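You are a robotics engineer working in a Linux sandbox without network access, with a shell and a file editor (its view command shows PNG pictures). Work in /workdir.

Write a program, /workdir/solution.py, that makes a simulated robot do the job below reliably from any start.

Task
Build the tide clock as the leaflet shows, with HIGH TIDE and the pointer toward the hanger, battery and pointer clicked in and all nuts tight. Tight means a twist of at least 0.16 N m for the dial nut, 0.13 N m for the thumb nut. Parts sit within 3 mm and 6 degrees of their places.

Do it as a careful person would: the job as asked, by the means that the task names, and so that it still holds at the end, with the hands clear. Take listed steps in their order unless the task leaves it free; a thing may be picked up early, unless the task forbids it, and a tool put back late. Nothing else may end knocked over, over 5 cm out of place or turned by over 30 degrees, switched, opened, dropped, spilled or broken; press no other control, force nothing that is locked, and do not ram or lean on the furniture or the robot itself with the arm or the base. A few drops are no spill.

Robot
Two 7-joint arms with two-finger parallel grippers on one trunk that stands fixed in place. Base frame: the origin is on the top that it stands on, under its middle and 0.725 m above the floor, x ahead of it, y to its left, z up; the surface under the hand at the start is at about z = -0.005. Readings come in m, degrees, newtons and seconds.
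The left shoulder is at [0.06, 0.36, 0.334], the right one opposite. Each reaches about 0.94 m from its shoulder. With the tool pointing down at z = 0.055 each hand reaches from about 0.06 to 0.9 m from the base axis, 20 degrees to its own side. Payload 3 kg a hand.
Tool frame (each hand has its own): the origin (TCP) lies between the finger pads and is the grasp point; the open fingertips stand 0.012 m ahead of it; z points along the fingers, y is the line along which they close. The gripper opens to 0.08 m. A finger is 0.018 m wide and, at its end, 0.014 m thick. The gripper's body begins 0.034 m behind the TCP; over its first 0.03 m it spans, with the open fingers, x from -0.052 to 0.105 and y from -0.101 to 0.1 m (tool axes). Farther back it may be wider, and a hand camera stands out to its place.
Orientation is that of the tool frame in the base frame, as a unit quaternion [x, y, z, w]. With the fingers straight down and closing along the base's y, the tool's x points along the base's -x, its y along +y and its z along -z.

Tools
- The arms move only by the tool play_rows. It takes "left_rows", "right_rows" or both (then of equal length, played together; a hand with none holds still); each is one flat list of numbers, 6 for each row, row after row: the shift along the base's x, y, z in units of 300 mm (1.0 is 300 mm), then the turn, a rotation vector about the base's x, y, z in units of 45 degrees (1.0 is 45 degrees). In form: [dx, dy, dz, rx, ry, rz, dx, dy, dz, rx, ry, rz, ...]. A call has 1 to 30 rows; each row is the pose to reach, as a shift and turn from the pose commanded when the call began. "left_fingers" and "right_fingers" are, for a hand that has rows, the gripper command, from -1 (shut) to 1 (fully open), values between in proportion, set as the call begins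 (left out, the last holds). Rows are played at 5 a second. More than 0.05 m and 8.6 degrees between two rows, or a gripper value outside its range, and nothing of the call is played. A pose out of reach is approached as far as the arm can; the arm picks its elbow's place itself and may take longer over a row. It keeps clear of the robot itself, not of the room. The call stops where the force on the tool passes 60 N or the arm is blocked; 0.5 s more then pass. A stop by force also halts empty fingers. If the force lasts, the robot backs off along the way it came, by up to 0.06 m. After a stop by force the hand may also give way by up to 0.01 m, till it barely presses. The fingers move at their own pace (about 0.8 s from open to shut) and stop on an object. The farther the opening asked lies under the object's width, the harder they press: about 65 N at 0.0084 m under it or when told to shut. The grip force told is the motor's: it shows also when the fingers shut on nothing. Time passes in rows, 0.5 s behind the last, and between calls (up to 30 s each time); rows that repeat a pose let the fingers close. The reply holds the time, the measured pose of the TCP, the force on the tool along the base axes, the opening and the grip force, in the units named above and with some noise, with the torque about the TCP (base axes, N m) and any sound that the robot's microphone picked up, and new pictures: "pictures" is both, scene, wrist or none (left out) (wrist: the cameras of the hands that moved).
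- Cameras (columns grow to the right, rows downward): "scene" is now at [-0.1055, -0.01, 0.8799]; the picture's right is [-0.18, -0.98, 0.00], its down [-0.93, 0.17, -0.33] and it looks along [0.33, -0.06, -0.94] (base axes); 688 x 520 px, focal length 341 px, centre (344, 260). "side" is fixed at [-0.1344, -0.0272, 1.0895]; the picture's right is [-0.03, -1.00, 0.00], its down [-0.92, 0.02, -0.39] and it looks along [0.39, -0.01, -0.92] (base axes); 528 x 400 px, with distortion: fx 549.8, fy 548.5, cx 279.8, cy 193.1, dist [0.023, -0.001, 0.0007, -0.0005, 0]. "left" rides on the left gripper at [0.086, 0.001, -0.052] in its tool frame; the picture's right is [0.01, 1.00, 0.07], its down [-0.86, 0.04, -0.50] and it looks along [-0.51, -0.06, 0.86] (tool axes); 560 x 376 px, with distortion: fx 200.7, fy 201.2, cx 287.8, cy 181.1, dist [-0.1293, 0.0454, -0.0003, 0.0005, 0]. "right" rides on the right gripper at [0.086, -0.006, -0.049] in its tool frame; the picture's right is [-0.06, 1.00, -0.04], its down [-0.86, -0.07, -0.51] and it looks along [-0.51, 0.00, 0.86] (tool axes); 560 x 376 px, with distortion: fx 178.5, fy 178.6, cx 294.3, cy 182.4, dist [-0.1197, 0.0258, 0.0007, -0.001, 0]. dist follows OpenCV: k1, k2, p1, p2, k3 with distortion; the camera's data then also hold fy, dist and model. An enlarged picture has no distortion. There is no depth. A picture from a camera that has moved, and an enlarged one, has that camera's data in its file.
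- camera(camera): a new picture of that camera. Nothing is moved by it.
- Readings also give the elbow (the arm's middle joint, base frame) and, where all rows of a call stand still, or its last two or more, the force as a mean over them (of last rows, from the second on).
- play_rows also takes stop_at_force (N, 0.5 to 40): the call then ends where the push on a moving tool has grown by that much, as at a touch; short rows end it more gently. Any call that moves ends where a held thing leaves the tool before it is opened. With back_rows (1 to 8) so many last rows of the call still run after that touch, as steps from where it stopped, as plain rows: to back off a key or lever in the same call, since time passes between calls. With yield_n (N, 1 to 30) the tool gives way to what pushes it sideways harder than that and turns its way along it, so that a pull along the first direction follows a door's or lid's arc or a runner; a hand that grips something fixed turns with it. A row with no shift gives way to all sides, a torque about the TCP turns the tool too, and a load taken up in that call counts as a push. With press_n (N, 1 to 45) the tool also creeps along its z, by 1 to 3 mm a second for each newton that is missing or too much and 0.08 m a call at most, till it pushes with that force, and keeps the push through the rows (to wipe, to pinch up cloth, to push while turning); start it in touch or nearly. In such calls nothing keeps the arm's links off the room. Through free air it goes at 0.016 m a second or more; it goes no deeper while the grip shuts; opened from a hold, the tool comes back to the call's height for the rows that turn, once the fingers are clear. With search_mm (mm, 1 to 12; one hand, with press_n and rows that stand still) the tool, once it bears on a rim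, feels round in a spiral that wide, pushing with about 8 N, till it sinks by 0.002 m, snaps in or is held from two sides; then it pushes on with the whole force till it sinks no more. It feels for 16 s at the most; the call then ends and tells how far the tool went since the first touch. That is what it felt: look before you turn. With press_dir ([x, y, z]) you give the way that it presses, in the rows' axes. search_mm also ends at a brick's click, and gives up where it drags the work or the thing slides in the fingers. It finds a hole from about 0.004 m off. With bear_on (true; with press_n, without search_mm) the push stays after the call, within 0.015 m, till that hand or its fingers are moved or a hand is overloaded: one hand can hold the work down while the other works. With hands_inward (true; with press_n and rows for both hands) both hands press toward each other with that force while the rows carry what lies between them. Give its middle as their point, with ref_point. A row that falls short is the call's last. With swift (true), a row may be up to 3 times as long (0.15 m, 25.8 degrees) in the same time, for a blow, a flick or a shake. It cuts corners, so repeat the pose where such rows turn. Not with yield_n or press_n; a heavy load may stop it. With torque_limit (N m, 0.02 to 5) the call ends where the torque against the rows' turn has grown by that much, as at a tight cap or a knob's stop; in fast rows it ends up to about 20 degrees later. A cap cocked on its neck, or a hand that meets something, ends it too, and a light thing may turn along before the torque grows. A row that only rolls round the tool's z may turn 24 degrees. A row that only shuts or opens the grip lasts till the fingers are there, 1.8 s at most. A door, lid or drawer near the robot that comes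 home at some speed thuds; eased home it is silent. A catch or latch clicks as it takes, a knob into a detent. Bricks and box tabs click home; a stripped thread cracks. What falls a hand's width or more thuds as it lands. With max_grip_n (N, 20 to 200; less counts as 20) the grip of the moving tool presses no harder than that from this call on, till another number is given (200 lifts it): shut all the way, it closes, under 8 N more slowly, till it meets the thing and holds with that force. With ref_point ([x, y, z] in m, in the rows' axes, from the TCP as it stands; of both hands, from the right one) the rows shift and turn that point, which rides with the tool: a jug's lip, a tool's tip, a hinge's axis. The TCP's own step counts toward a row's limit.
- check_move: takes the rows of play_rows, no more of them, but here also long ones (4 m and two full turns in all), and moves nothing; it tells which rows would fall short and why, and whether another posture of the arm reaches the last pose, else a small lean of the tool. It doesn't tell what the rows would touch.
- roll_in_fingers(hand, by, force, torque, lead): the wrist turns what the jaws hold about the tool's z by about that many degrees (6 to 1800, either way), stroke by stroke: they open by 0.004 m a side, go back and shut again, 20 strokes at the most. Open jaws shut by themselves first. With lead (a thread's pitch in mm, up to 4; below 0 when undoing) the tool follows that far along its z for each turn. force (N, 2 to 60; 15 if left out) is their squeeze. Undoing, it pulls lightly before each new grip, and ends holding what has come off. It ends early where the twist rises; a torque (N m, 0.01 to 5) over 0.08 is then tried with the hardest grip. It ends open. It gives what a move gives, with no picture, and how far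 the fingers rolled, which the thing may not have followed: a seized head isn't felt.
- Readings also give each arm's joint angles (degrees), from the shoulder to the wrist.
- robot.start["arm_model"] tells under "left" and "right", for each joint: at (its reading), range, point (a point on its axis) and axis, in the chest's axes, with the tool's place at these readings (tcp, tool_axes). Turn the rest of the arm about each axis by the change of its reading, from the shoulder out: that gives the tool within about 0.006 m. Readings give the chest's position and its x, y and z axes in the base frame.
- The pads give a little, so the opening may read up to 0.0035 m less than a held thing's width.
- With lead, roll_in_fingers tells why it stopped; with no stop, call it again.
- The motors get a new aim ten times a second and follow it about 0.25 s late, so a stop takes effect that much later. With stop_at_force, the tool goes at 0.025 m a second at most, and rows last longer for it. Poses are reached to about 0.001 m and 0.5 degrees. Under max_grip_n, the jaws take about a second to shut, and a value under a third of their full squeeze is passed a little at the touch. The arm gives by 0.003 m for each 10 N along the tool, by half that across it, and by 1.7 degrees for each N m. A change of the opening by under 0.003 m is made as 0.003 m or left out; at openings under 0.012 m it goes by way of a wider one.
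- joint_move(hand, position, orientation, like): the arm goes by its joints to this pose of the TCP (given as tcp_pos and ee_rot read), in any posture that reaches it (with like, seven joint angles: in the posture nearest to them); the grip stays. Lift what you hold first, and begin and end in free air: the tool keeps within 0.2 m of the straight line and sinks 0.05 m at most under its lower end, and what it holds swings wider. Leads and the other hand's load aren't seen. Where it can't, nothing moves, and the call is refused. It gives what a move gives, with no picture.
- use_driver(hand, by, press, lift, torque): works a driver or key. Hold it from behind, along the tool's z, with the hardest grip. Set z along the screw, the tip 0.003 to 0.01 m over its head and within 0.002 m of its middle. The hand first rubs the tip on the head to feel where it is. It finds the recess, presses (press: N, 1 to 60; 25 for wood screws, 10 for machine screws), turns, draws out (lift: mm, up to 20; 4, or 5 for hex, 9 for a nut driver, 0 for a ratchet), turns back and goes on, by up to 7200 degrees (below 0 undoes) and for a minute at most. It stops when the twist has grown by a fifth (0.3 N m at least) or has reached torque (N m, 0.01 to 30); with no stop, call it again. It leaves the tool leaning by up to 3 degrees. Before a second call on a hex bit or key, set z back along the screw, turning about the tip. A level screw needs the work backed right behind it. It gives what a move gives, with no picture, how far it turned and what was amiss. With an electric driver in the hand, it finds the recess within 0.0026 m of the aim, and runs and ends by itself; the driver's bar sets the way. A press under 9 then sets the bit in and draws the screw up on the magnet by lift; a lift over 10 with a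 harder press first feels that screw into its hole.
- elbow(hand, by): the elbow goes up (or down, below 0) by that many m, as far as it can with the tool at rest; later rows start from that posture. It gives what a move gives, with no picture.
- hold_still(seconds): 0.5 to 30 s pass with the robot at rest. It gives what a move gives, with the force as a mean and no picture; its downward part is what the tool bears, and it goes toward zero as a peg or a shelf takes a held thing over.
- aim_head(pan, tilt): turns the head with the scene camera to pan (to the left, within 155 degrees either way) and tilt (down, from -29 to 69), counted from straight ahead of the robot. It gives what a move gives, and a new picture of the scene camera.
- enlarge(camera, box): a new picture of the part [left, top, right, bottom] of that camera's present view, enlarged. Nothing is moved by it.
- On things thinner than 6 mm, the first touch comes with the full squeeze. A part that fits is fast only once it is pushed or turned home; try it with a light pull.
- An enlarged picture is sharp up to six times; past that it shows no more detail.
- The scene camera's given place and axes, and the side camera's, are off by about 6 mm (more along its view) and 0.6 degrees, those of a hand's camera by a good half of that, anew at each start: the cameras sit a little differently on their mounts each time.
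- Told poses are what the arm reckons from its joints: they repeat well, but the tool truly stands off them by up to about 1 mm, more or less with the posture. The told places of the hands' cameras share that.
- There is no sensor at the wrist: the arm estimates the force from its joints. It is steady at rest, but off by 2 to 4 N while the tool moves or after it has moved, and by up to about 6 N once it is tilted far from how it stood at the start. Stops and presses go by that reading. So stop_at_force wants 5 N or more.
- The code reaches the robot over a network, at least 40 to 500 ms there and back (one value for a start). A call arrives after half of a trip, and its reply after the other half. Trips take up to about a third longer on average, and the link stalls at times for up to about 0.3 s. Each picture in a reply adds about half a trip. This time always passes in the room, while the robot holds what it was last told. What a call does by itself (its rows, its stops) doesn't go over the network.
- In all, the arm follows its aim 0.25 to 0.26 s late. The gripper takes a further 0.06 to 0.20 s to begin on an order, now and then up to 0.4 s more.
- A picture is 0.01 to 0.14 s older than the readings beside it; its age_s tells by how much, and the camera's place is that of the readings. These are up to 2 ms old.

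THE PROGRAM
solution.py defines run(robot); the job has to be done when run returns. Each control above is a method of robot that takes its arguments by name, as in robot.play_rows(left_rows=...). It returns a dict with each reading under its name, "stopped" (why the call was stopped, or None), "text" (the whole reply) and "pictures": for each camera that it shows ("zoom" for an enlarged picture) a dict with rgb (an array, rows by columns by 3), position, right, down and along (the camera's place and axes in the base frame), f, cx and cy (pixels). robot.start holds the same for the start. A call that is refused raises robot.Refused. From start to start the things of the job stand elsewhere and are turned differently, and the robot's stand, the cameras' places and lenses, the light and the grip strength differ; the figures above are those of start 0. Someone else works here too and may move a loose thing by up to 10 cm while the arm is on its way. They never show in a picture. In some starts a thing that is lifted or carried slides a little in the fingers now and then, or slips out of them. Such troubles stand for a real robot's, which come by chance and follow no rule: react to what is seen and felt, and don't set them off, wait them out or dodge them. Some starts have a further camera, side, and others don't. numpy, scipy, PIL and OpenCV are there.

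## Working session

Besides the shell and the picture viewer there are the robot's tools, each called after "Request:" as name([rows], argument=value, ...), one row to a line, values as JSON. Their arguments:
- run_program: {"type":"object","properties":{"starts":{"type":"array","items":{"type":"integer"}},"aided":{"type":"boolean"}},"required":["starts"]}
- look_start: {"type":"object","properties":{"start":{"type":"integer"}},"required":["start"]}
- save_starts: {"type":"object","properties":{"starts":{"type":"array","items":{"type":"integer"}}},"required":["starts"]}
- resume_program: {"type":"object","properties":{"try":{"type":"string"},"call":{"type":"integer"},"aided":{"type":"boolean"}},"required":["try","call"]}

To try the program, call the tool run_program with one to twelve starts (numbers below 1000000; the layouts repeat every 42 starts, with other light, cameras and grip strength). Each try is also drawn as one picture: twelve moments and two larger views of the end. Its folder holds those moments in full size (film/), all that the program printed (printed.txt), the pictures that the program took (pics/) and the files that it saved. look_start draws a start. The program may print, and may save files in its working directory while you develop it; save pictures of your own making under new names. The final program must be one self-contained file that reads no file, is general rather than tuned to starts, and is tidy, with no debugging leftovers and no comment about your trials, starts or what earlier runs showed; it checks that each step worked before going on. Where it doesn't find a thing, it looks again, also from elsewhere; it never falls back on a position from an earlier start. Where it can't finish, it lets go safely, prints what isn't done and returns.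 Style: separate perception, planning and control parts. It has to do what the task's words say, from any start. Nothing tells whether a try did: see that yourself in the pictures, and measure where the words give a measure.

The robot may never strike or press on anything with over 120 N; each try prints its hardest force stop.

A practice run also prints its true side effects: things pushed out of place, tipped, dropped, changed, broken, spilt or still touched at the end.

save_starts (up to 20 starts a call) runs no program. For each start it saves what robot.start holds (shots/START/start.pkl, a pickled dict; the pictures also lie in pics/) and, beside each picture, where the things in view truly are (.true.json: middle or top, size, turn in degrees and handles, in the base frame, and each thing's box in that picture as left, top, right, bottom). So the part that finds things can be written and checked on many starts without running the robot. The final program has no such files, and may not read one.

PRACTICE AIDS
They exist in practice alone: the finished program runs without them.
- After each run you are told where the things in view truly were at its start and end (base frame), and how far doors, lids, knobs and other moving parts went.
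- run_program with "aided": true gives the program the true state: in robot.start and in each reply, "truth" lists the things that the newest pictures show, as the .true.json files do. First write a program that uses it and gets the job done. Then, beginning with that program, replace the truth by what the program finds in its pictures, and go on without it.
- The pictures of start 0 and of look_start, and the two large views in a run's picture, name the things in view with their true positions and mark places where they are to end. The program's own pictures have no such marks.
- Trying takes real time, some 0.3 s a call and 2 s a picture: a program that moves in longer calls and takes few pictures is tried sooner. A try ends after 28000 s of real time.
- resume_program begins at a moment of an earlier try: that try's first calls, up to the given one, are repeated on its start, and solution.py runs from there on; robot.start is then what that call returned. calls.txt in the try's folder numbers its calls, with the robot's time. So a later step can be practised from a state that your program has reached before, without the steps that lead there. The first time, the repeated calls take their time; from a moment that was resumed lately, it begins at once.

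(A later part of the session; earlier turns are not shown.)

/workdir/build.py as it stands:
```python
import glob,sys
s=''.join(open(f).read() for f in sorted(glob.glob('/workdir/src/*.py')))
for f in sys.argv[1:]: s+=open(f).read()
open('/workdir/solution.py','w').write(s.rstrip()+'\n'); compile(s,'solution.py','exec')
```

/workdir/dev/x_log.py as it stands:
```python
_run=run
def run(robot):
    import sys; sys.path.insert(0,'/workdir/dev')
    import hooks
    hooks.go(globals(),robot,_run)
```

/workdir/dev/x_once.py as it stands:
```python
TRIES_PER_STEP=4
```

```bash
cd /workdir && cat src/d_fit.py && sed -n 1,200p src/e_spot.py
```

```text
# ======================================================================================
# Perception: fitting a model's edges to pictures
# ======================================================================================

WIDE_REACH, CLOSE_REACH = (1.5, 0.8, 0.4, 0.25), (0.8, 0.4, 0.25)  # how far edges are looked for, in mm, round by round


def camera_pose(picture):
    axes = np.c_[picture["right"], picture["down"], picture["along"]]
    return Pose(vec(*picture["position"]), Rotation.from_matrix(axes).as_matrix())


class View:
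    """An undistorted picture with its camera.

    error is the camera's offset from its told place, and screens are bodies that ride before its lens.
    """

    def __init__(self, picture, error, screens=()):
        self.screens = screens
        self.rgb = np.ascontiguousarray(picture["rgb"])
        self.told = camera_pose(picture)
        self.focal = float(picture["f"])
        self.centre = vec(picture["cx"], picture["cy"]) - 0.5
        self.smooth = cv2.GaussianBlur(self.rgb.astype(np.float32), (0, 0), 0.8)
        self.correct(error)

    def correct(self, error):
        self.pose = self.told @ Pose(error[:3], turn(error[3:]))

    def project(self, points):
        local = self.pose.local(points)
        return local[..., :2] / np.maximum(local[..., 2:], 1e-3) * self.focal + self.centre

    def pixels_per_metre(self, points):
        return self.focal / np.maximum(self.pose.local(points)[..., 2], 1e-3)

    def shows(self, pixels, border=2):
        rows, columns = self.rgb.shape[:2]
        return ((pixels[..., 0] >= border) & (pixels[..., 0] < columns - 1 - border)
                & (pixels[..., 1] >= border) & (pixels[..., 1] < rows - 1 - border))

    def sample(self, pixels):
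        grid = pixels.reshape(len(pixels), -1, 2).astype(np.float32)
        colours = cv2.remap(self.smooth, grid, None, cv2.INTER_LINEAR, borderMode=cv2.BORDER_REPLICATE)
        return colours.reshape(pixels.shape[:-1] + (3,))

    def slide(self, body, z):
        """A body moved along the line of sight until it stands at height z."""
        ray = body.pose.p - self.pose.p
        return body.shifted(ray * (z - body.pose.p[2]) / ray[2])

    def sees(self, points, bodies):
        """Which points lie in the picture and behind none of the bodies."""
        free = self.shows(self.project(points))
        for body in (*self.screens, *bodies):
            free &= ~body.shape.hides(body.to_drawing(points), body.to_drawing(self.pose.p))
        return free


def contrast(before, after):
    """Step between two colours against their brightness; a change of hue counts more than a shadow."""
    step = after - before
    grey = step.mean(axis=-1)
    tint = step - grey[..., None]
    return np.sqrt(grey ** 2 + 2.0 * (tint ** 2).sum(axis=-1)), (before + after).mean(axis=-1) / 2 + 30.0


class Trace:
    """The visible edge samples of a body in one view."""

    def __init__(self, body, view, screens):
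        self.view = view
        drawn = body.shape.outline(body.to_drawing(view.pose.p))
        room = body.to_room(drawn)
        self.index = np.flatnonzero(view.sees(room, [body, *screens]))
        self.drawn, room = drawn[self.index], room[self.index]
        self.pixels = view.project(room)
        ahead = room + body.shape.tangents[self.index] @ body.pose.R.T * 1e-4
        self.along = unit(view.project(ahead) - self.pixels)
        self.across = self.along[:, ::-1] * (1, -1)
        self.density = view.pixels_per_metre(room)

    def shift(self, body):
        """How far each sample moves across its edge, in pixels, with the body at another place."""
        return ((self.view.project(body.to_room(self.drawn)) - self.pixels) * self.across).sum(axis=1)

    def support(self, pixels, width):
        """Mean evidence of edges for each set of sample places in pixels (sets by samples by 2)."""
        def strength(direction):
            step, level = contrast(self.view.sample(pixels - direction * width),
                                   self.view.sample(pixels + direction * width))
            return step / level
        evidence = np.maximum(strength(self.across) - strength(self.along), 0)
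        return (evidence / (evidence + 0.12) * self.view.shows(pixels)).mean(axis=1)

    def nearest_edges(self, reach):
        """Offset in pixels from each sample to its likeliest edge within reach, and the trust in it."""
        spread = np.maximum(reach * self.density, 1.0)[:, None]
        half = int(min(2.5 * spread.max(), 45)) + 3
        steps = np.arange(-half, half + 1)
        line = self.pixels[:, None] + self.across[:, None] * steps[:, None]
        profile = np.mean([self.view.sample(line + self.along[:, None] * k) for k in (-3, -1.5, 0, 1.5, 3)], axis=0)
        slope, level = contrast(profile[:, :-2], profile[:, 2:])
        left, middle, right = slope[:, :-2], slope[:, 1:-1], slope[:, 2:]
        peak = (middle >= left) & (middle > right) & self.view.shows(line[:, 2:-2])
        place = steps[2:-2] + 0.5 * (right - left) / np.maximum(2 * middle - left - right, 1e-6) * peak
        strength = (middle / level[:, 1:-1]) ** 2
        clear = peak * strength / (strength + 0.07 ** 2)
        trust = clear * np.exp(-0.5 * (place / spread) ** 2)
        best = (np.arange(len(trust)), (trust * strength ** 0.15).argmax(axis=1))
        return place[best], trust[best]


@dataclass
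class Fit:
    body: Body
    camera_error: np.ndarray
    telling: np.ndarray
    trust: np.ndarray

    def share(self):
        """Share of the visible edge samples that the pictures bear out."""
        return float(self.trust.mean()) if len(self.trust) >= 4 else 0.0

    def score(self):
        """The share, or less if the telling edges are missing."""
        telling = self.trust[self.telling]
        return min(self.share(), 2 * float(telling.mean())) if len(telling) > 12 else self.share()


def search(body, view, span, turns=(0,), screens=(), cells=10):
    """The place within span in the level plane, and among some turns, where most edges are met."""
    ticks = np.linspace(-span, span, 2 * cells + 1)
    shifts = np.array([(x, y, 0) for x in ticks for y in ticks])
    best, found = -1.0, body
    for angle in turns:
        turned = body.swung(angle)
        trace = Trace(turned, view, screens)
        if len(trace.index) < 8:
            continue
        width = max(1.5, 0.8 * span / cells * trace.density.mean())
        support = trace.support(view.project(turned.to_room(trace.drawn) + shifts[:, None]), width)
        if support.max() > best:
            best, found = support.max(), turned.shifted(shifts[support.argmax()])
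    return found


def likeliest_turn(body, pivot, angles, view, screens):
    """The turn of a body about an upright line at which most edges are met."""
    def support(angle):
        trace = Trace(body.swung(angle, pivot), view, screens)
        return len(trace.index) and trace.support(trace.pixels[None], max(1.5, 0.8 * MM * trace.density.mean()))[0]
    return max(angles, key=support)


def freedom(xy=0.01, z=0.0, tilt=0.0, yaw=0.0, size=0.0):
    """How far a fit may take a body from the guess (standard deviations)."""
    return vec(xy, xy, z, tilt, tilt, yaw, size)


def fit(body, views, free, screens=(), reach=WIDE_REACH, pivot=None, camera=None):
    """Shifts a body, and turns it about a pivot or else its origin, until its edges lie on those of the views.

    camera, as (error, freedom), lets the error shared by the views be solved along with it.
    """
    error, camera_free = camera or (np.zeros(6), np.zeros(6))
    sigma = np.r_[free, camera_free]
    active = np.flatnonzero(sigma)
    state = np.zeros(13)

    def placed(at):
        if camera:
            for view in views:
                view.correct(error + at[7:])
        return body.nudged(at, pivot)

    for radius in np.repeat(reach, 2) * MM:
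        now = placed(state)
        traces = [t for t in (Trace(now, view, screens) for view in views) if len(t.index)]
        if not traces:
            return Fit(now, error, np.zeros(0, bool), np.zeros(0))
        offset, trust = map(np.concatenate, zip(*(t.nearest_edges(radius) for t in traces)))
        noise = np.concatenate([np.maximum(radius * t.density, 1.0) for t in traces])
        slopes = []
        for k in active:
            probe = placed(state + np.eye(13)[k] * sigma[k] * 0.01)
            slopes.append(np.concatenate([t.shift(probe) for t in traces]) / 0.01)
        slopes = np.array(slopes).T
        step = np.zeros(len(active))
        for _ in range(4):
            weight = trust / (noise ** 2 + 4 * (offset - slopes @ step) ** 2)
            step = np.linalg.solve(slopes.T @ (slopes * weight[:, None]) + np.eye(len(active)),
                                   slopes.T @ (weight * offset) - state[active] / sigma[active])
        state[active] += step * sigma[active]
    telling = np.concatenate([body.shape.telling[t.index] for t in traces])
    return Fit(placed(state), error + state[7:], telling, trust)


def best_fit(guesses, *args, bias=0.0, **options):
    """The best of the fits that begin at some guesses; that of the first guess counts for bias more."""
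    fits = [fit(guess, *args, **options) for guess in guesses]
    return max(fits, key=lambda found: found.score() + bias * (found is fits[0]))


# ======================================================================================
# Perception: finding things by their colours
# ======================================================================================

def tones(rgb):
    """Redness, blueness and brightness, as logarithms so that light and colour cast only add to them."""
    log = np.log(rgb + 8.0)
    return np.stack([log[..., 0] - log[..., 1], log[..., 2] - log[..., 1], log.mean(axis=-1)], axis=-1)


def tint_gap(samples, tone):
    return np.linalg.norm((samples - tone)[..., :2], axis=-1)


def main_tone(samples, seed=None):
    """The commonest tone among samples, or the commonest near a seed."""
    tone = np.median(samples, axis=0) if seed is None else seed
    for reach in (0.15, 0.08, 0.05) if seed is None else (0.08, 0.05):
        near = tint_gap(samples, tone) < reach
        if near.mean() > 0.08:
            tone = np.median(samples[near], axis=0)
    return tone


@dataclass
class Table:
    """The table top, with x pointing at the wall behind it."""
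    pose: Pose
    depth: float
    width: float

    def covers(self, points, margin=0.0):
        local = np.abs(self.pose.local(points))
        return (local[..., 0] < self.depth / 2 - margin) & (local[..., 1] < self.width / 2 - margin)

    def places(self, spacing):
        xs, ys = (np.arange(-side / 2, side / 2, spacing) for side in (self.depth, self.width))
        return self.pose.apply(lattice(xs, ys, 0))


def find_table(view, level):
    """The rectangle of the even colour that lies before the robot."""
    xs, ys = np.arange(-0.45, 1.15, 0.005), np.arange(-1.0, 1.0, 0.005)
    plane = lattice(xs, ys, level).reshape(len(xs), len(ys), 3)
    pixels = view.project(plane)
    seen = tones(cv2.GaussianBlur(view.sample(pixels), (0, 0), 0.8))
    middle = (np.abs(plane[..., 0] - 0.3) < 0.2) & (np.abs(plane[..., 1]) < 0.3)
    tone = main_tone(seen[middle])
    outlines = []
    for tolerance in (0.085, 0.06, 0.04):
        mask = (tint_gap(seen, tone) < tolerance) & (np.abs(seen[..., 2] - tone[2]) < 0.7) & view.shows(pixels)
        mask = cv2.morphologyEx(mask.astype(np.uint8), cv2.MORPH_OPEN, np.ones((3, 3)))
        labels = cv2.connectedComponents(mask, connectivity=4)[1]
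        top = (np.bincount(labels[middle], minlength=labels.max() + 1) > 50)[labels] & (labels > 0)
        centre, sides, angle = cv2.minAreaRect(plane[top][:, :2].astype(np.float32))
        depth, width = sides if abs(wrap(angle, 180)) < 45 else sides[::-1]
        yaw = wrap(angle, 90)
        if depth > width:
            depth, width, yaw = width, depth, wrap(yaw + 90, 180)
        outlines.append(Table(Pose.upright((*centre, level), yaw), depth, width))
    return min(outlines, key=lambda table: math.dist((table.depth, table.width), TABLE_SIZE))


def rising(value, edge, width):
    return np.clip((value - edge) / width + 0.5, 0, 1)


def backdrop(seen, tone):
    """The table's tone all over a picture, following slow changes of the light."""
    small = seen[::4, ::4] - tone.astype(np.float32)
    bare = ((tint_gap(small, 0) < 0.08) & (np.abs(small[..., 2]) < 0.7)).astype(np.float32)
    local = cv2.GaussianBlur(small * bare[..., None], (0, 0), 12) / (cv2.GaussianBlur(bare, (0, 0), 12)[..., None] + 0.03)
    return cv2.resize(local, seen.shape[1::-1]) + tone.astype(np.float32)


def silhouette(view, body):
    """The pixels that a body covers."""
    mask = np.zeros(view.rgb.shape[:2], np.uint8)
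    for chunk in body.shape.chunks:
        corners = body.to_room(chunk)
        if view.pose.local(corners)[:, 2].min() > 0.01:
            cv2.fillConvexPoly(mask, cv2.convexHull(view.project(corners).round().astype(np.int32)), 1)
    return mask


def bare_plates(view, seen):
    """The pixels that show the plates under the arms, which count as table."""
    places = lattice(np.arange(0, 0.16, 0.004), np.arange(-0.5, 0.5, 0.004), 0)
    places = places[(PLATES.distance(places - UP * 0.007) < -0.004) & view.sees(places, [TRUNK])]
    if len(places) < 20:
        return np.zeros(seen.shape[:2], bool)
    samples = tones(view.sample(view.project(places)))
    tone = np.median(samples[samples[:, 2] <= np.median(samples[:, 2])], axis=0)
    spread = int(0.024 * view.pixels_per_metre(places).mean())
    near = cv2.dilate(silhouette(view, PLATES), np.ones((spread, spread), np.uint8)) > 0
    return near & (tint_gap(seen, tone) < 0.12) & (seen[..., 2] < tone[2] + 0.35)


class Colours:
    """How far each pixel of a view is of each named colour, judged against the table's tone."""

    def __init__(self, view, tone, screens):
        self.view = view
        seen = tones(view.smooth)
        red, blue, light = np.moveaxis(seen - backdrop(seen, tone), -1, 0) * ~bare_plates(view, seen)
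        black = rising(-light, 0.95, 0.3)
        glare = rising(view.smooth[..., :2].min(axis=-1), 232, 20) * rising(light, 0.25, 0.2)
        thing = np.max([rising(np.hypot(red, blue), 0.09, 0.08), black, glare], axis=0)
        grey = thing * rising(blue, 0.03, 0.1) * rising(-red, -0.38, 0.1) * rising(red, -0.22, 0.1)
        pale = thing * rising(light, 0.2, 0.2) * rising(blue, -0.03, 0.1) * rising(-red, -0.36, 0.1)
        self.maps = {
            "table": 1 - thing, "warm": rising(red, 0.27, 0.12), "pale": pale,
            "brass": np.maximum(rising(red, 0.1, 0.1) * rising(-blue, 0.12, 0.15) * rising(light, -0.6, 0.4), glare),
            "blue": rising(-red, 0.1, 0.12) * rising(blue, 0.18, 0.12),
            "dark": np.maximum(grey * rising(-light, -0.4, 0.5), black), "bright": rising(light, 0.3, 0.6),
            "cream": pale * rising(red - blue, -0.07, 0.12), "sky": pale * rising(blue - red, 0.07, 0.12),
            "steel": np.maximum(grey * rising(light, -0.3, 0.3), glare),
        }
        self.hidden = np.pad(np.zeros(red[2:, 2:].shape, np.uint8), 1, constant_values=1)
        self.screens = []
        for body in (*view.screens, *screens):
            self.hide(body)

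    def hide(self, body):
        """Leaves out the pixels that a known body covers."""
        if body not in self.view.screens:
            self.screens.append(body)
        self.hidden |= silhouette(self.view, body)

    def match(self, paints, places, yaw, size):
        """How well the paints of a shape agree with the picture at each place, from 0 to 1."""
        rows, columns = self.view.rgb.shape[:2]
        product, in_sight = 1.0, 0.0
        for colour, points in paints:
            pixels = self.view.project(places[:, None] + points @ turn((0, 0, yaw)).T * (size * MM))
            pixels = np.clip(pixels + 0.5, 0, (columns - 1, rows - 1)).astype(int)
            index = pixels[..., 1] * columns + pixels[..., 0]
            share, clear = self.maps[colour.removeprefix("not ")].ravel()[index], self.hidden.ravel()[index] == 0
            share = 1 - share if colour.startswith("not ") else share
            product = product * (((share * clear).sum(axis=1) + 0.01) / (clear.sum(axis=1) + 0.03) * 0.98 + 0.02)
            in_sight = in_sight + clear.mean(axis=1) / len(paints)
        return product ** (1 / len(paints)) * rising(in_sight, 0.45, 0.5)

    def peaks(self, shape, places, size, count):
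        """The places where a shape may lie, whichever way it is turned."""
        places = places[self.match(shape.paints[:1], places, 0, size) > 0.35]
        scores = self.match(shape.paints[:2], places, 0, size)
        for _ in range(count):
            if not len(places) or scores.max() < 0.45:
                return
            near = np.linalg.norm(places - places[scores.argmax()], axis=1) < np.clip(shape.radius * MM, 0.016, 0.03)
            yield places[near & (scores > 0.95 * scores.max())].mean(axis=0)
            scores[near] = 0


def patch(centre, span, spacing):
    ticks = np.arange(-span, span + spacing / 2, spacing)
    return lattice(ticks, ticks, 0) + centre


def confirm(kind, colours, rough, turns):
    """A sighting of a thing, made exact by its edges, from a rough guess at its body."""
    view = colours.view
    body = search(rough, view, 4 * MM, turns, colours.screens, cells=6)
    found = fit(body, [view], freedom(yaw=5 * (len(turns) > 1)), colours.screens, reach=(1.5, 0.8, 0.5))
    agreement = colours.match(body.shape.paints, found.body.pose.p[None], found.body.pose.yaw, body.size)[0]
    return Thing(kind, found.body, agreement * math.sqrt(found.score()))


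def guesses(lie, colours, place, size):
    """Bodies near a place that agree with the colours, each with the turns that its edges still have to choose among."""
    shape, places = lie.shape, patch(place, 9.6 * MM, 1.6 * MM)
    yaws, turns = np.arange(0, max(lie.symmetry, 1), 3), range(-6, 7, 3)
    if len(shape.paints) == 2:
        yaws, turns = yaws[:1], yaws[::3]
    scores = np.array([colours.match(shape.paints, places, yaw, size) for yaw in yaws])
    top = scores.max()
    while scores.max() >= 0.75 * top:
        best_yaw = yaws[scores.max(axis=1).argmax()]
        aside = wrap(yaws - best_yaw, lie.symmetry or 360)
        turned, placed = np.nonzero((scores >= 0.97 * scores.max()) & (np.abs(aside) < 20)[:, None])
        scores[np.abs(aside) < 70] = -1
        rough = Body(shape, Pose.upright(places[placed].mean(axis=0), best_yaw + aside[turned].mean()), size)
        for height in lie.heights:
            yield colours.view.slide(rough, place[2] + height * size * MM), turns


def spot(kind, lies, colours, places, size, count=3):
    """Sightings of a kind of thing among some places on the table, lying in any of some ways."""
    places, seen = places[colours.view.shows(colours.view.project(places))], []
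    for place in colours.peaks(kind.shape, places, size, count):
        options = [guess for lie in lies for guess in guesses(lie, colours, place, size)]
        seen.append(surest((confirm(kind, colours, *guess) for guess in options), 0))
    return seen


def surest(things, least=0.5):
    return max((thing for thing in things if thing.score >= least), key=lambda thing: thing.score, default=None)
```

```bash
cd /workdir && python build.py && grep -c "" solution.py
```

```text
2493
```

Request:
run_program(starts=[85,90])

```text
start 85: the program ran to its end; ended at 1257 s after 927 calls; force stops 0; side effects: none; picture: runs/045_start85/film.png
truly, at the start (base frame, m): wooden clock case middle [0.336, -0.109, 0.025], turned -65.0 degrees; clock movement middle [0.11, -0.049, 0.016], turned -39.0 degrees; tide dial middle [0.473, -0.287, -0.003], turned 37.0 degrees; porthole ring middle [0.262, 0.061, 0.0], turned 138.0 degrees; clock battery middle [0.256, -0.462, -0.003], turned 102.0 degrees; dial nut middle [0.163, -0.251, -0.005], turned 60.0 degrees; clock pointer middle [0.09, 0.152, -0.003], turned 39.0 degrees; thumb nut middle [0.139, -0.126, -0.003], turned 118.0 degrees; thumb nut middle [0.191, -0.192, -0.003], turned -118.0 degrees; leaflet middle [0.539, 0.052, 0.131], turned -56.0 degrees
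truly, at the end (base frame, m): wooden clock case middle [0.342, -0.106, 0.025], turned -161.0 degrees; clock movement middle [0.334, -0.081, 0.022], turned -162.0 degrees; tide dial middle [0.336, -0.085, 0.031], turned -161.0 degrees; porthole ring middle [0.335, -0.085, 0.036], turned 18.0 degrees; clock battery middle [0.328, -0.064, 0.017], turned -162.0 degrees; dial nut middle [0.335, -0.085, 0.033], turned 17.0 degrees; clock pointer middle [0.341, -0.102, 0.046], turned -161.0 degrees; thumb nut middle [0.404, -0.062, 0.053], turned -85.0 degrees; thumb nut middle [0.266, -0.108, 0.053], turned -141.0 degrees
The tide clock is built.

start 90: the program ran to its end; ended at 1302 s after 917 calls; force stops 0; side effects: none; picture: runs/045_start90/film.png
truly, at the start (base frame, m): wooden clock case middle [0.363, 0.109, 0.025], turned -89.0 degrees; clock movement middle [0.217, 0.443, 0.016], turned -120.0 degrees; tide dial middle [0.462, 0.293, -0.002], turned 159.0 degrees; porthole ring middle [0.365, -0.148, 0.002], turned -168.0 degrees; clock battery middle [0.355, 0.301, -0.001], turned -74.0 degrees; dial nut middle [0.181, -0.193, -0.004], turned -162.0 degrees; clock pointer middle [0.221, -0.002, -0.001], turned 1.0 degrees; thumb nut middle [0.503, -0.013, -0.001], turned -8.0 degrees; thumb nut middle [0.48, 0.031, -0.001], turned 86.0 degrees; leaflet middle [0.667, 0.083, 0.128], turned -100.0 degrees
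truly, at the end (base frame, m): wooden clock case middle [0.346, 0.11, 0.025], turned -140.0 degrees; clock movement middle [0.33, 0.129, 0.022], turned -140.0 degrees; tide dial middle [0.333, 0.127, 0.031], turned -138.0 degrees; porthole ring middle [0.332, 0.126, 0.035], turned -140.0 degrees; clock battery middle [0.319, 0.142, 0.017], turned -140.0 degrees; dial nut middle [0.333, 0.126, 0.032], turned 124.0 degrees; clock pointer middle [0.344, 0.113, 0.045], turned -140.0 degrees; thumb nut middle [0.385, 0.171, 0.052], turned -47.0 degrees; thumb nut middle [0.28, 0.081, 0.051], turned -105.0 degrees
Setback: the battery is no longer under the hand
The tide clock is built.
```

```bash
cd /workdir && cp solution.py dev/safe_045.py && ls runs/045_start85 | head; cat runs/045_start85/printed.txt | cut -c1-200; tail -3 runs/045_start85/calls.txt | cut -c1-250; du -sh runs; df -h . | tail -1
```

```text
calls.txt
film
film.png
pics
printed.txt
solution.py
The tide clock is built.
925 1254.1 s joint_move
926 1255.7 s joint_move
927 1257.3 s joint_move
4.9G	runs
/dev/vda        252G  6.5G   75G   8% /
```

```bash
cd /workdir && cat src/a_head.py src/b_shape.py; sed -n 218,242p src/e_spot.py
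```

```text
"""Builds the tide clock: movement, battery, dial, dial nut, pointer, ring and two thumb nuts.

The file has five parts: geometry, part models, perception, planning, and control with the job.
Lengths are in metres, except in the part models, which are drawn in millimetres at nominal size.
"""
import itertools
import math
from copy import copy
from dataclasses import dataclass, field, replace
from functools import cached_property, lru_cache

import cv2
import numpy as np
from scipy.spatial.transform import Rotation

MM = 0.001
HANDS = ("left", "right")
UP = np.array([0.0, 0.0, 1.0])


# ======================================================================================
# Geometry
# ======================================================================================

def vec(*values):
    return np.array(values, float)


def unit(v):
    return v / np.maximum(np.linalg.norm(v, axis=-1, keepdims=True), 1e-12)


def wrap(angle, period=360.0):
    return (angle + period / 2) % period - period / 2


def turn(rotvec):
    """Rotation matrix of a rotation vector in degrees."""
    return cv2.Rodrigues(np.radians(np.asarray(rotvec, float)))[0]


def turn_between(start, end):
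    """Rotation vector in degrees, in base axes, that takes one orientation to another."""
    return Rotation.from_matrix(end @ start.T).as_rotvec(degrees=True)


def heading(angle):
    return vec(math.cos(math.radians(angle)), math.sin(math.radians(angle)), 0)


def bearing(v):
    return math.degrees(math.atan2(v[1], v[0]))


def flat_distance(a, b):
    return math.hypot(a[0] - b[0], a[1] - b[1])


def pointing_down(yaw, pitch=0.0):
    """Tool orientation with its x axis at a heading, then pitched about the closing line."""
    return turn((0, 0, yaw)) @ np.diag([1.0, -1.0, -1.0]) @ turn((0, pitch, 0))


@dataclass
class Pose:
    p: np.ndarray
    R: np.ndarray = field(default_factory=lambda: np.eye(3))

    @staticmethod
    def upright(p, yaw=0.0):
        return Pose(np.array(p, float), turn((0, 0, yaw)))

    @property
    def yaw(self):
        return bearing(self.R[:, 0])

    @property
    def tilt(self):
        return math.degrees(math.acos(np.clip(self.R[2, 2], -1, 1)))

    def __matmul__(self, other):
        return Pose(self.p + self.R @ other.p, self.R @ other.R)

    def inverse(self):
        return Pose(-self.R.T @ self.p, self.R.T)

    def apply(self, points):
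        return np.asarray(points, float) @ self.R.T + self.p

    def local(self, points):
        return (np.asarray(points, float) - self.p) @ self.R

    def shifted(self, offset):
        return Pose(self.p + offset, self.R)

    def raised(self, height):
        return self.shifted(UP * height)

    def at_height(self, z):
        return self.raised(z - self.p[2])

    def nudged(self, step):
        """Shifted by step[:3] and turned about its own origin by step[3:6], in base axes."""
        return Pose(self.p + step[:3], turn(step[3:6]) @ self.R)

    def toward(self, other, share):
        return self.nudged(share * np.r_[other.p - self.p, turn_between(self.R, other.R)])


# ======================================================================================
# Part models
# ======================================================================================

def around(radius, z, count=12):
    a = (np.arange(count) + 0.5) * 2 * np.pi / count
    return np.c_[radius * np.cos(a), radius * np.sin(a), np.full(count, z)]


def lattice(xs, ys, zs):
    return np.stack(np.meshgrid(xs, ys, zs, indexing="ij"), axis=-1).reshape(-1, 3).astype(float)


class Shape:
    """The drawing of a thing: samples of its edges and round outlines, of its colours, and its solids.

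    Telling edges are the few that set the thing apart from a turned or a similar one.
    """

    def __init__(self):
        self.points = np.zeros((0, 3))
        self.tangents = np.zeros((0, 3))
        self.offsets = np.zeros(0)
        self.telling = np.zeros(0, bool)
        self.tubes = []
        self.boxes = []
        self.paints = []

    def _add(self, points, tangents, offset, telling):
        self.points = np.vstack([self.points, points])
        self.tangents = np.vstack([self.tangents, np.broadcast_to(tangents, points.shape)])
        self.offsets = np.r_[self.offsets, np.broadcast_to(offset, len(points))]
        self.telling = np.r_[self.telling, np.broadcast_to(telling, len(points))]
        return self

    def circle(self, radius, z, count, at=(0, 0), telling=False):
        return self._add(around(radius, z, count) + (*at, 0), np.cross(UP, around(1, 0, count)), 0.0, telling)

    def hoop(self, radius, centre, count):
        """A circle about the x axis."""
        spokes = np.roll(around(1, 0, count), 1, axis=1)
        return self._add(radius * spokes + centre, np.cross((1, 0, 0), spokes), 0.0, False)

    def line(self, a, b, count, offset=0.0, telling=False):
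        a, b = vec(*a), vec(*b)
        return self._add(a + np.outer((np.arange(count) + 0.5) / count, b - a), unit(b - a), offset, telling)

    def rod(self, a, b, radius, count, telling=False):
        """Both flanks of a cylinder, which lie wherever the line of sight grazes it."""
        return self.line(a, b, count, radius, telling).line(a, b, count, -radius, telling)

    def ball(self, radius, z, count):
        """The outline of a ball on the z axis."""
        return self._add(np.tile(UP * z, (count, 1)), around(1, 0, count), radius, False)

    def tube(self, inner, outer, low, high, at=(0, 0)):
        self.tubes.append((at[0], at[1], inner, outer, low, high))
        return self

    def box(self, corner, opposite):
        self.boxes.append((np.minimum(corner, opposite), np.maximum(corner, opposite)))
        return self

    def barrel(self, radius, low, high, z):
        """A solid cylinder along the x axis, at a height."""
        for wide, tall in radius * np.array([(0.9, 0.36), (0.69, 0.69), (0.36, 0.9)]):
            self.box((low, -wide, z - tall), (high, wide, z + tall))
        return self

    def paint(self, colour, *points):
        """Notes where a colour shows. The first two paints of a shape must hold however it is turned."""
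        self.paints.append((colour, np.vstack(points)))
        return self

    def join(self, other, offset=(0, 0, 0), yaw=0.0):
        """Takes in the solids and, as plain ones, the edges of another shape, which may be turned by a few degrees."""
        pose, (x, y, z) = Pose.upright(offset, yaw), offset
        self.tubes += [(a + x, b + y, inner, outer, low + z, high + z) for a, b, inner, outer, low, high in other.tubes]
        self.boxes += [(low + offset, high + offset) for low, high in other.boxes]
        return self._add(pose.apply(other.points), other.tangents @ pose.R.T, other.offsets, False)

    def outline(self, eye):
        return self.points + unit(np.cross(self.tangents, eye - self.points)) * self.offsets[:, None]

    @cached_property
    def radius(self):
        return max([math.hypot(a, b) + outer for a, b, _, outer, _, _ in self.tubes]
                   + [math.hypot(*np.maximum(-low, high)[:2]) for low, high in self.boxes])

    @cached_property
    def height(self):
        return max([tube[5] for tube in self.tubes] + [high[2] for _, high in self.boxes])

    @cached_property
    def chunks(self):
        """The solids as the corners of convex pieces."""
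        pieces = [lattice(*zip(low, high)) for low, high in self.boxes]
        for a, b, inner, outer, low, high in self.tubes:
            rims = np.array([around(r, z, 24) + (a, b, 0) for r in (inner, outer) for z in (low, high)])
            pieces += [rims[:, [k - 1, k]] for k in range(24)] if inner else [rims]
        return [piece.reshape(-1, 3) for piece in pieces]

    def distance(self, points, horizon):
        """A lower bound of each point's distance from the solids, below 0 inside; rough beyond the horizon."""
        result = np.maximum(np.hypot(points[..., 0], points[..., 1]) - self.radius, points[..., 2] - self.height)
        near = result < horizon
        if near.any():
            x, y, z = points[near].T
            gaps = []
            for a, b, inner, outer, low, high in self.tubes:
                r = np.hypot(x - a, y - b)
                gaps.append(np.max([r - outer, inner - r if inner else r - outer, low - z, z - high], axis=0))
            for low, high in self.boxes:
                gaps.append(np.max([low[0] - x, x - high[0], low[1] - y, y - high[1], low[2] - z, z - high[2]], axis=0))
            result[near] = np.min(gaps, axis=0)
        return result

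    def hides(self, points, eye):
        """Which points have a solid between them and the eye."""
        ray = eye - points
        ray = np.where(np.abs(ray) < 1e-9, 1e-9, ray)
        start = 0.8 / np.linalg.norm(ray, axis=1)
        hidden = np.zeros(len(points), bool)
        for low, high in self.boxes:
            a, b = (low - points) / ray, (high - points) / ray
            hidden |= np.maximum(np.minimum(a, b).max(axis=1), start) < np.minimum(np.maximum(a, b).min(axis=1), 1)
        square = (ray[:, :2] ** 2).sum(axis=1)
        for x, y, inner, outer, low, high in self.tubes:
            nearest = (((x, y) - points[:, :2]) * ray[:, :2]).sum(axis=1) / square
            miss = ((points[:, :2] - (x, y) + nearest[:, None] * ray[:, :2]) ** 2).sum(axis=1)
            bore, whole = (np.sqrt(np.maximum(radius ** 2 - miss, 0) / square) for radius in (inner, outer))
            a, b = (low - points[:, 2]) / ray[:, 2], (high - points[:, 2]) / ray[:, 2]
            enters = np.max([np.minimum(a, b), nearest - whole, start], axis=0)
            leaves = np.minimum(np.minimum(np.maximum(a, b), nearest + whole), 1)
            hidden |= (enters < leaves) & ((enters < nearest - bore) | (leaves > nearest + bore))
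        return hidden


@dataclass(eq=False)
class Body:
    """A shape at a place in the room; size is its scale against the nominal drawing."""
    shape: Shape
    pose: Pose
    size: float = 1.0

    def to_room(self, points):
        return self.pose.apply(np.asarray(points, float) * (self.size * MM))

    def to_drawing(self, points):
        return self.pose.local(points) / (self.size * MM)

    def distance(self, points, horizon=0.04):
        return self.shape.distance(self.to_drawing(points), horizon / MM) * (self.size * MM)

    @property
    def edges(self):
        return self.to_room(self.shape.points)

    @property
    def radius(self):
        return self.shape.radius * self.size * MM

    @property
    def top(self):
        return self.pose.p[2] + self.shape.height * self.size * MM

    def at(self, pose):
        return Body(self.shape, pose, self.size)

    def nudged(self, step, pivot=None):
        """Shifted by step[:3], turned by step[3:6] about a point or else its origin, and grown by step[6]."""
        lever = np.zeros(3) if pivot is None else self.pose.p - pivot
        return Body(self.shape, self.pose.nudged(step).shifted(turn(step[3:6]) @ lever - lever), self.size + step[6])

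    def swung(self, angle, pivot=None, axis=UP):
        return self.nudged(np.r_[0, 0, 0, angle * axis, 0], pivot)

    def shifted(self, offset):
        return self.at(self.pose.shifted(offset))

    def at_height(self, z):
        return self.at(self.pose.at_height(z))


def fit_camera(sightings, views, level, doubt):
    """Fits a body that stands at a level, give or take doubt, together with the error of the camera that saw it.

    The sightings are the body as it seemed to stand in the first views. Gives None if a view disagrees.
    """
    rows = [np.c_[np.eye(3), -view.told.R] for view, _ in zip(views, sightings)] + [np.diag([0, 0, 3, 0.3, 0.3, 0.2])]
    goals = [body.pose.p for body in sightings] + [vec(0, 0, 3 * level, 0, 0, 0)]
    x, y, _, *shift = np.linalg.lstsq(np.vstack(rows), np.concatenate(goals), rcond=None)[0]
    body = sightings[0].at(Pose(vec(x, y, level), sightings[0].pose.R))
    found = fit(body, views, freedom(z=doubt, yaw=3, size=0.02), reach=(5, 3, 2, 1.2, 0.7, 0.4),
                camera=(np.r_[shift, 0, 0, 0], vec(0.004, 0.004, 0.006, 0.4, 0.4, 0.4)))
    worst = min(fit(found.body, [view], freedom(xy=0.2 * MM), reach=(0.6,)).score() for view in views)
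    return found if worst > 0.45 else None


def find_leaflet(colours, table):
    """The leaflet, which stands near the middle of the table's far edge."""
    places = table.pose.apply(lattice(table.depth / 2 - np.arange(0.05, 0.24, 0.008), np.arange(-0.3, 0.3, 0.008), 0))
    trials = [(colours.match(LEAFLET.paints, places, yaw, size), yaw, size)
              for yaw in table.pose.yaw - 90 + np.arange(-12, 13, 2) for size in (0.92, 0.96, 1.0, 1.04, 1.08)]
    scores, yaw, size = max(trials, key=lambda trial: trial[0].max())
    rough = Body(LEAFLET, Pose.upright(places[scores.argmax()], yaw), size)
    return fit(rough, [colours.view], freedom(yaw=3, size=0.03), reach=(8, 5, 3)).body
```

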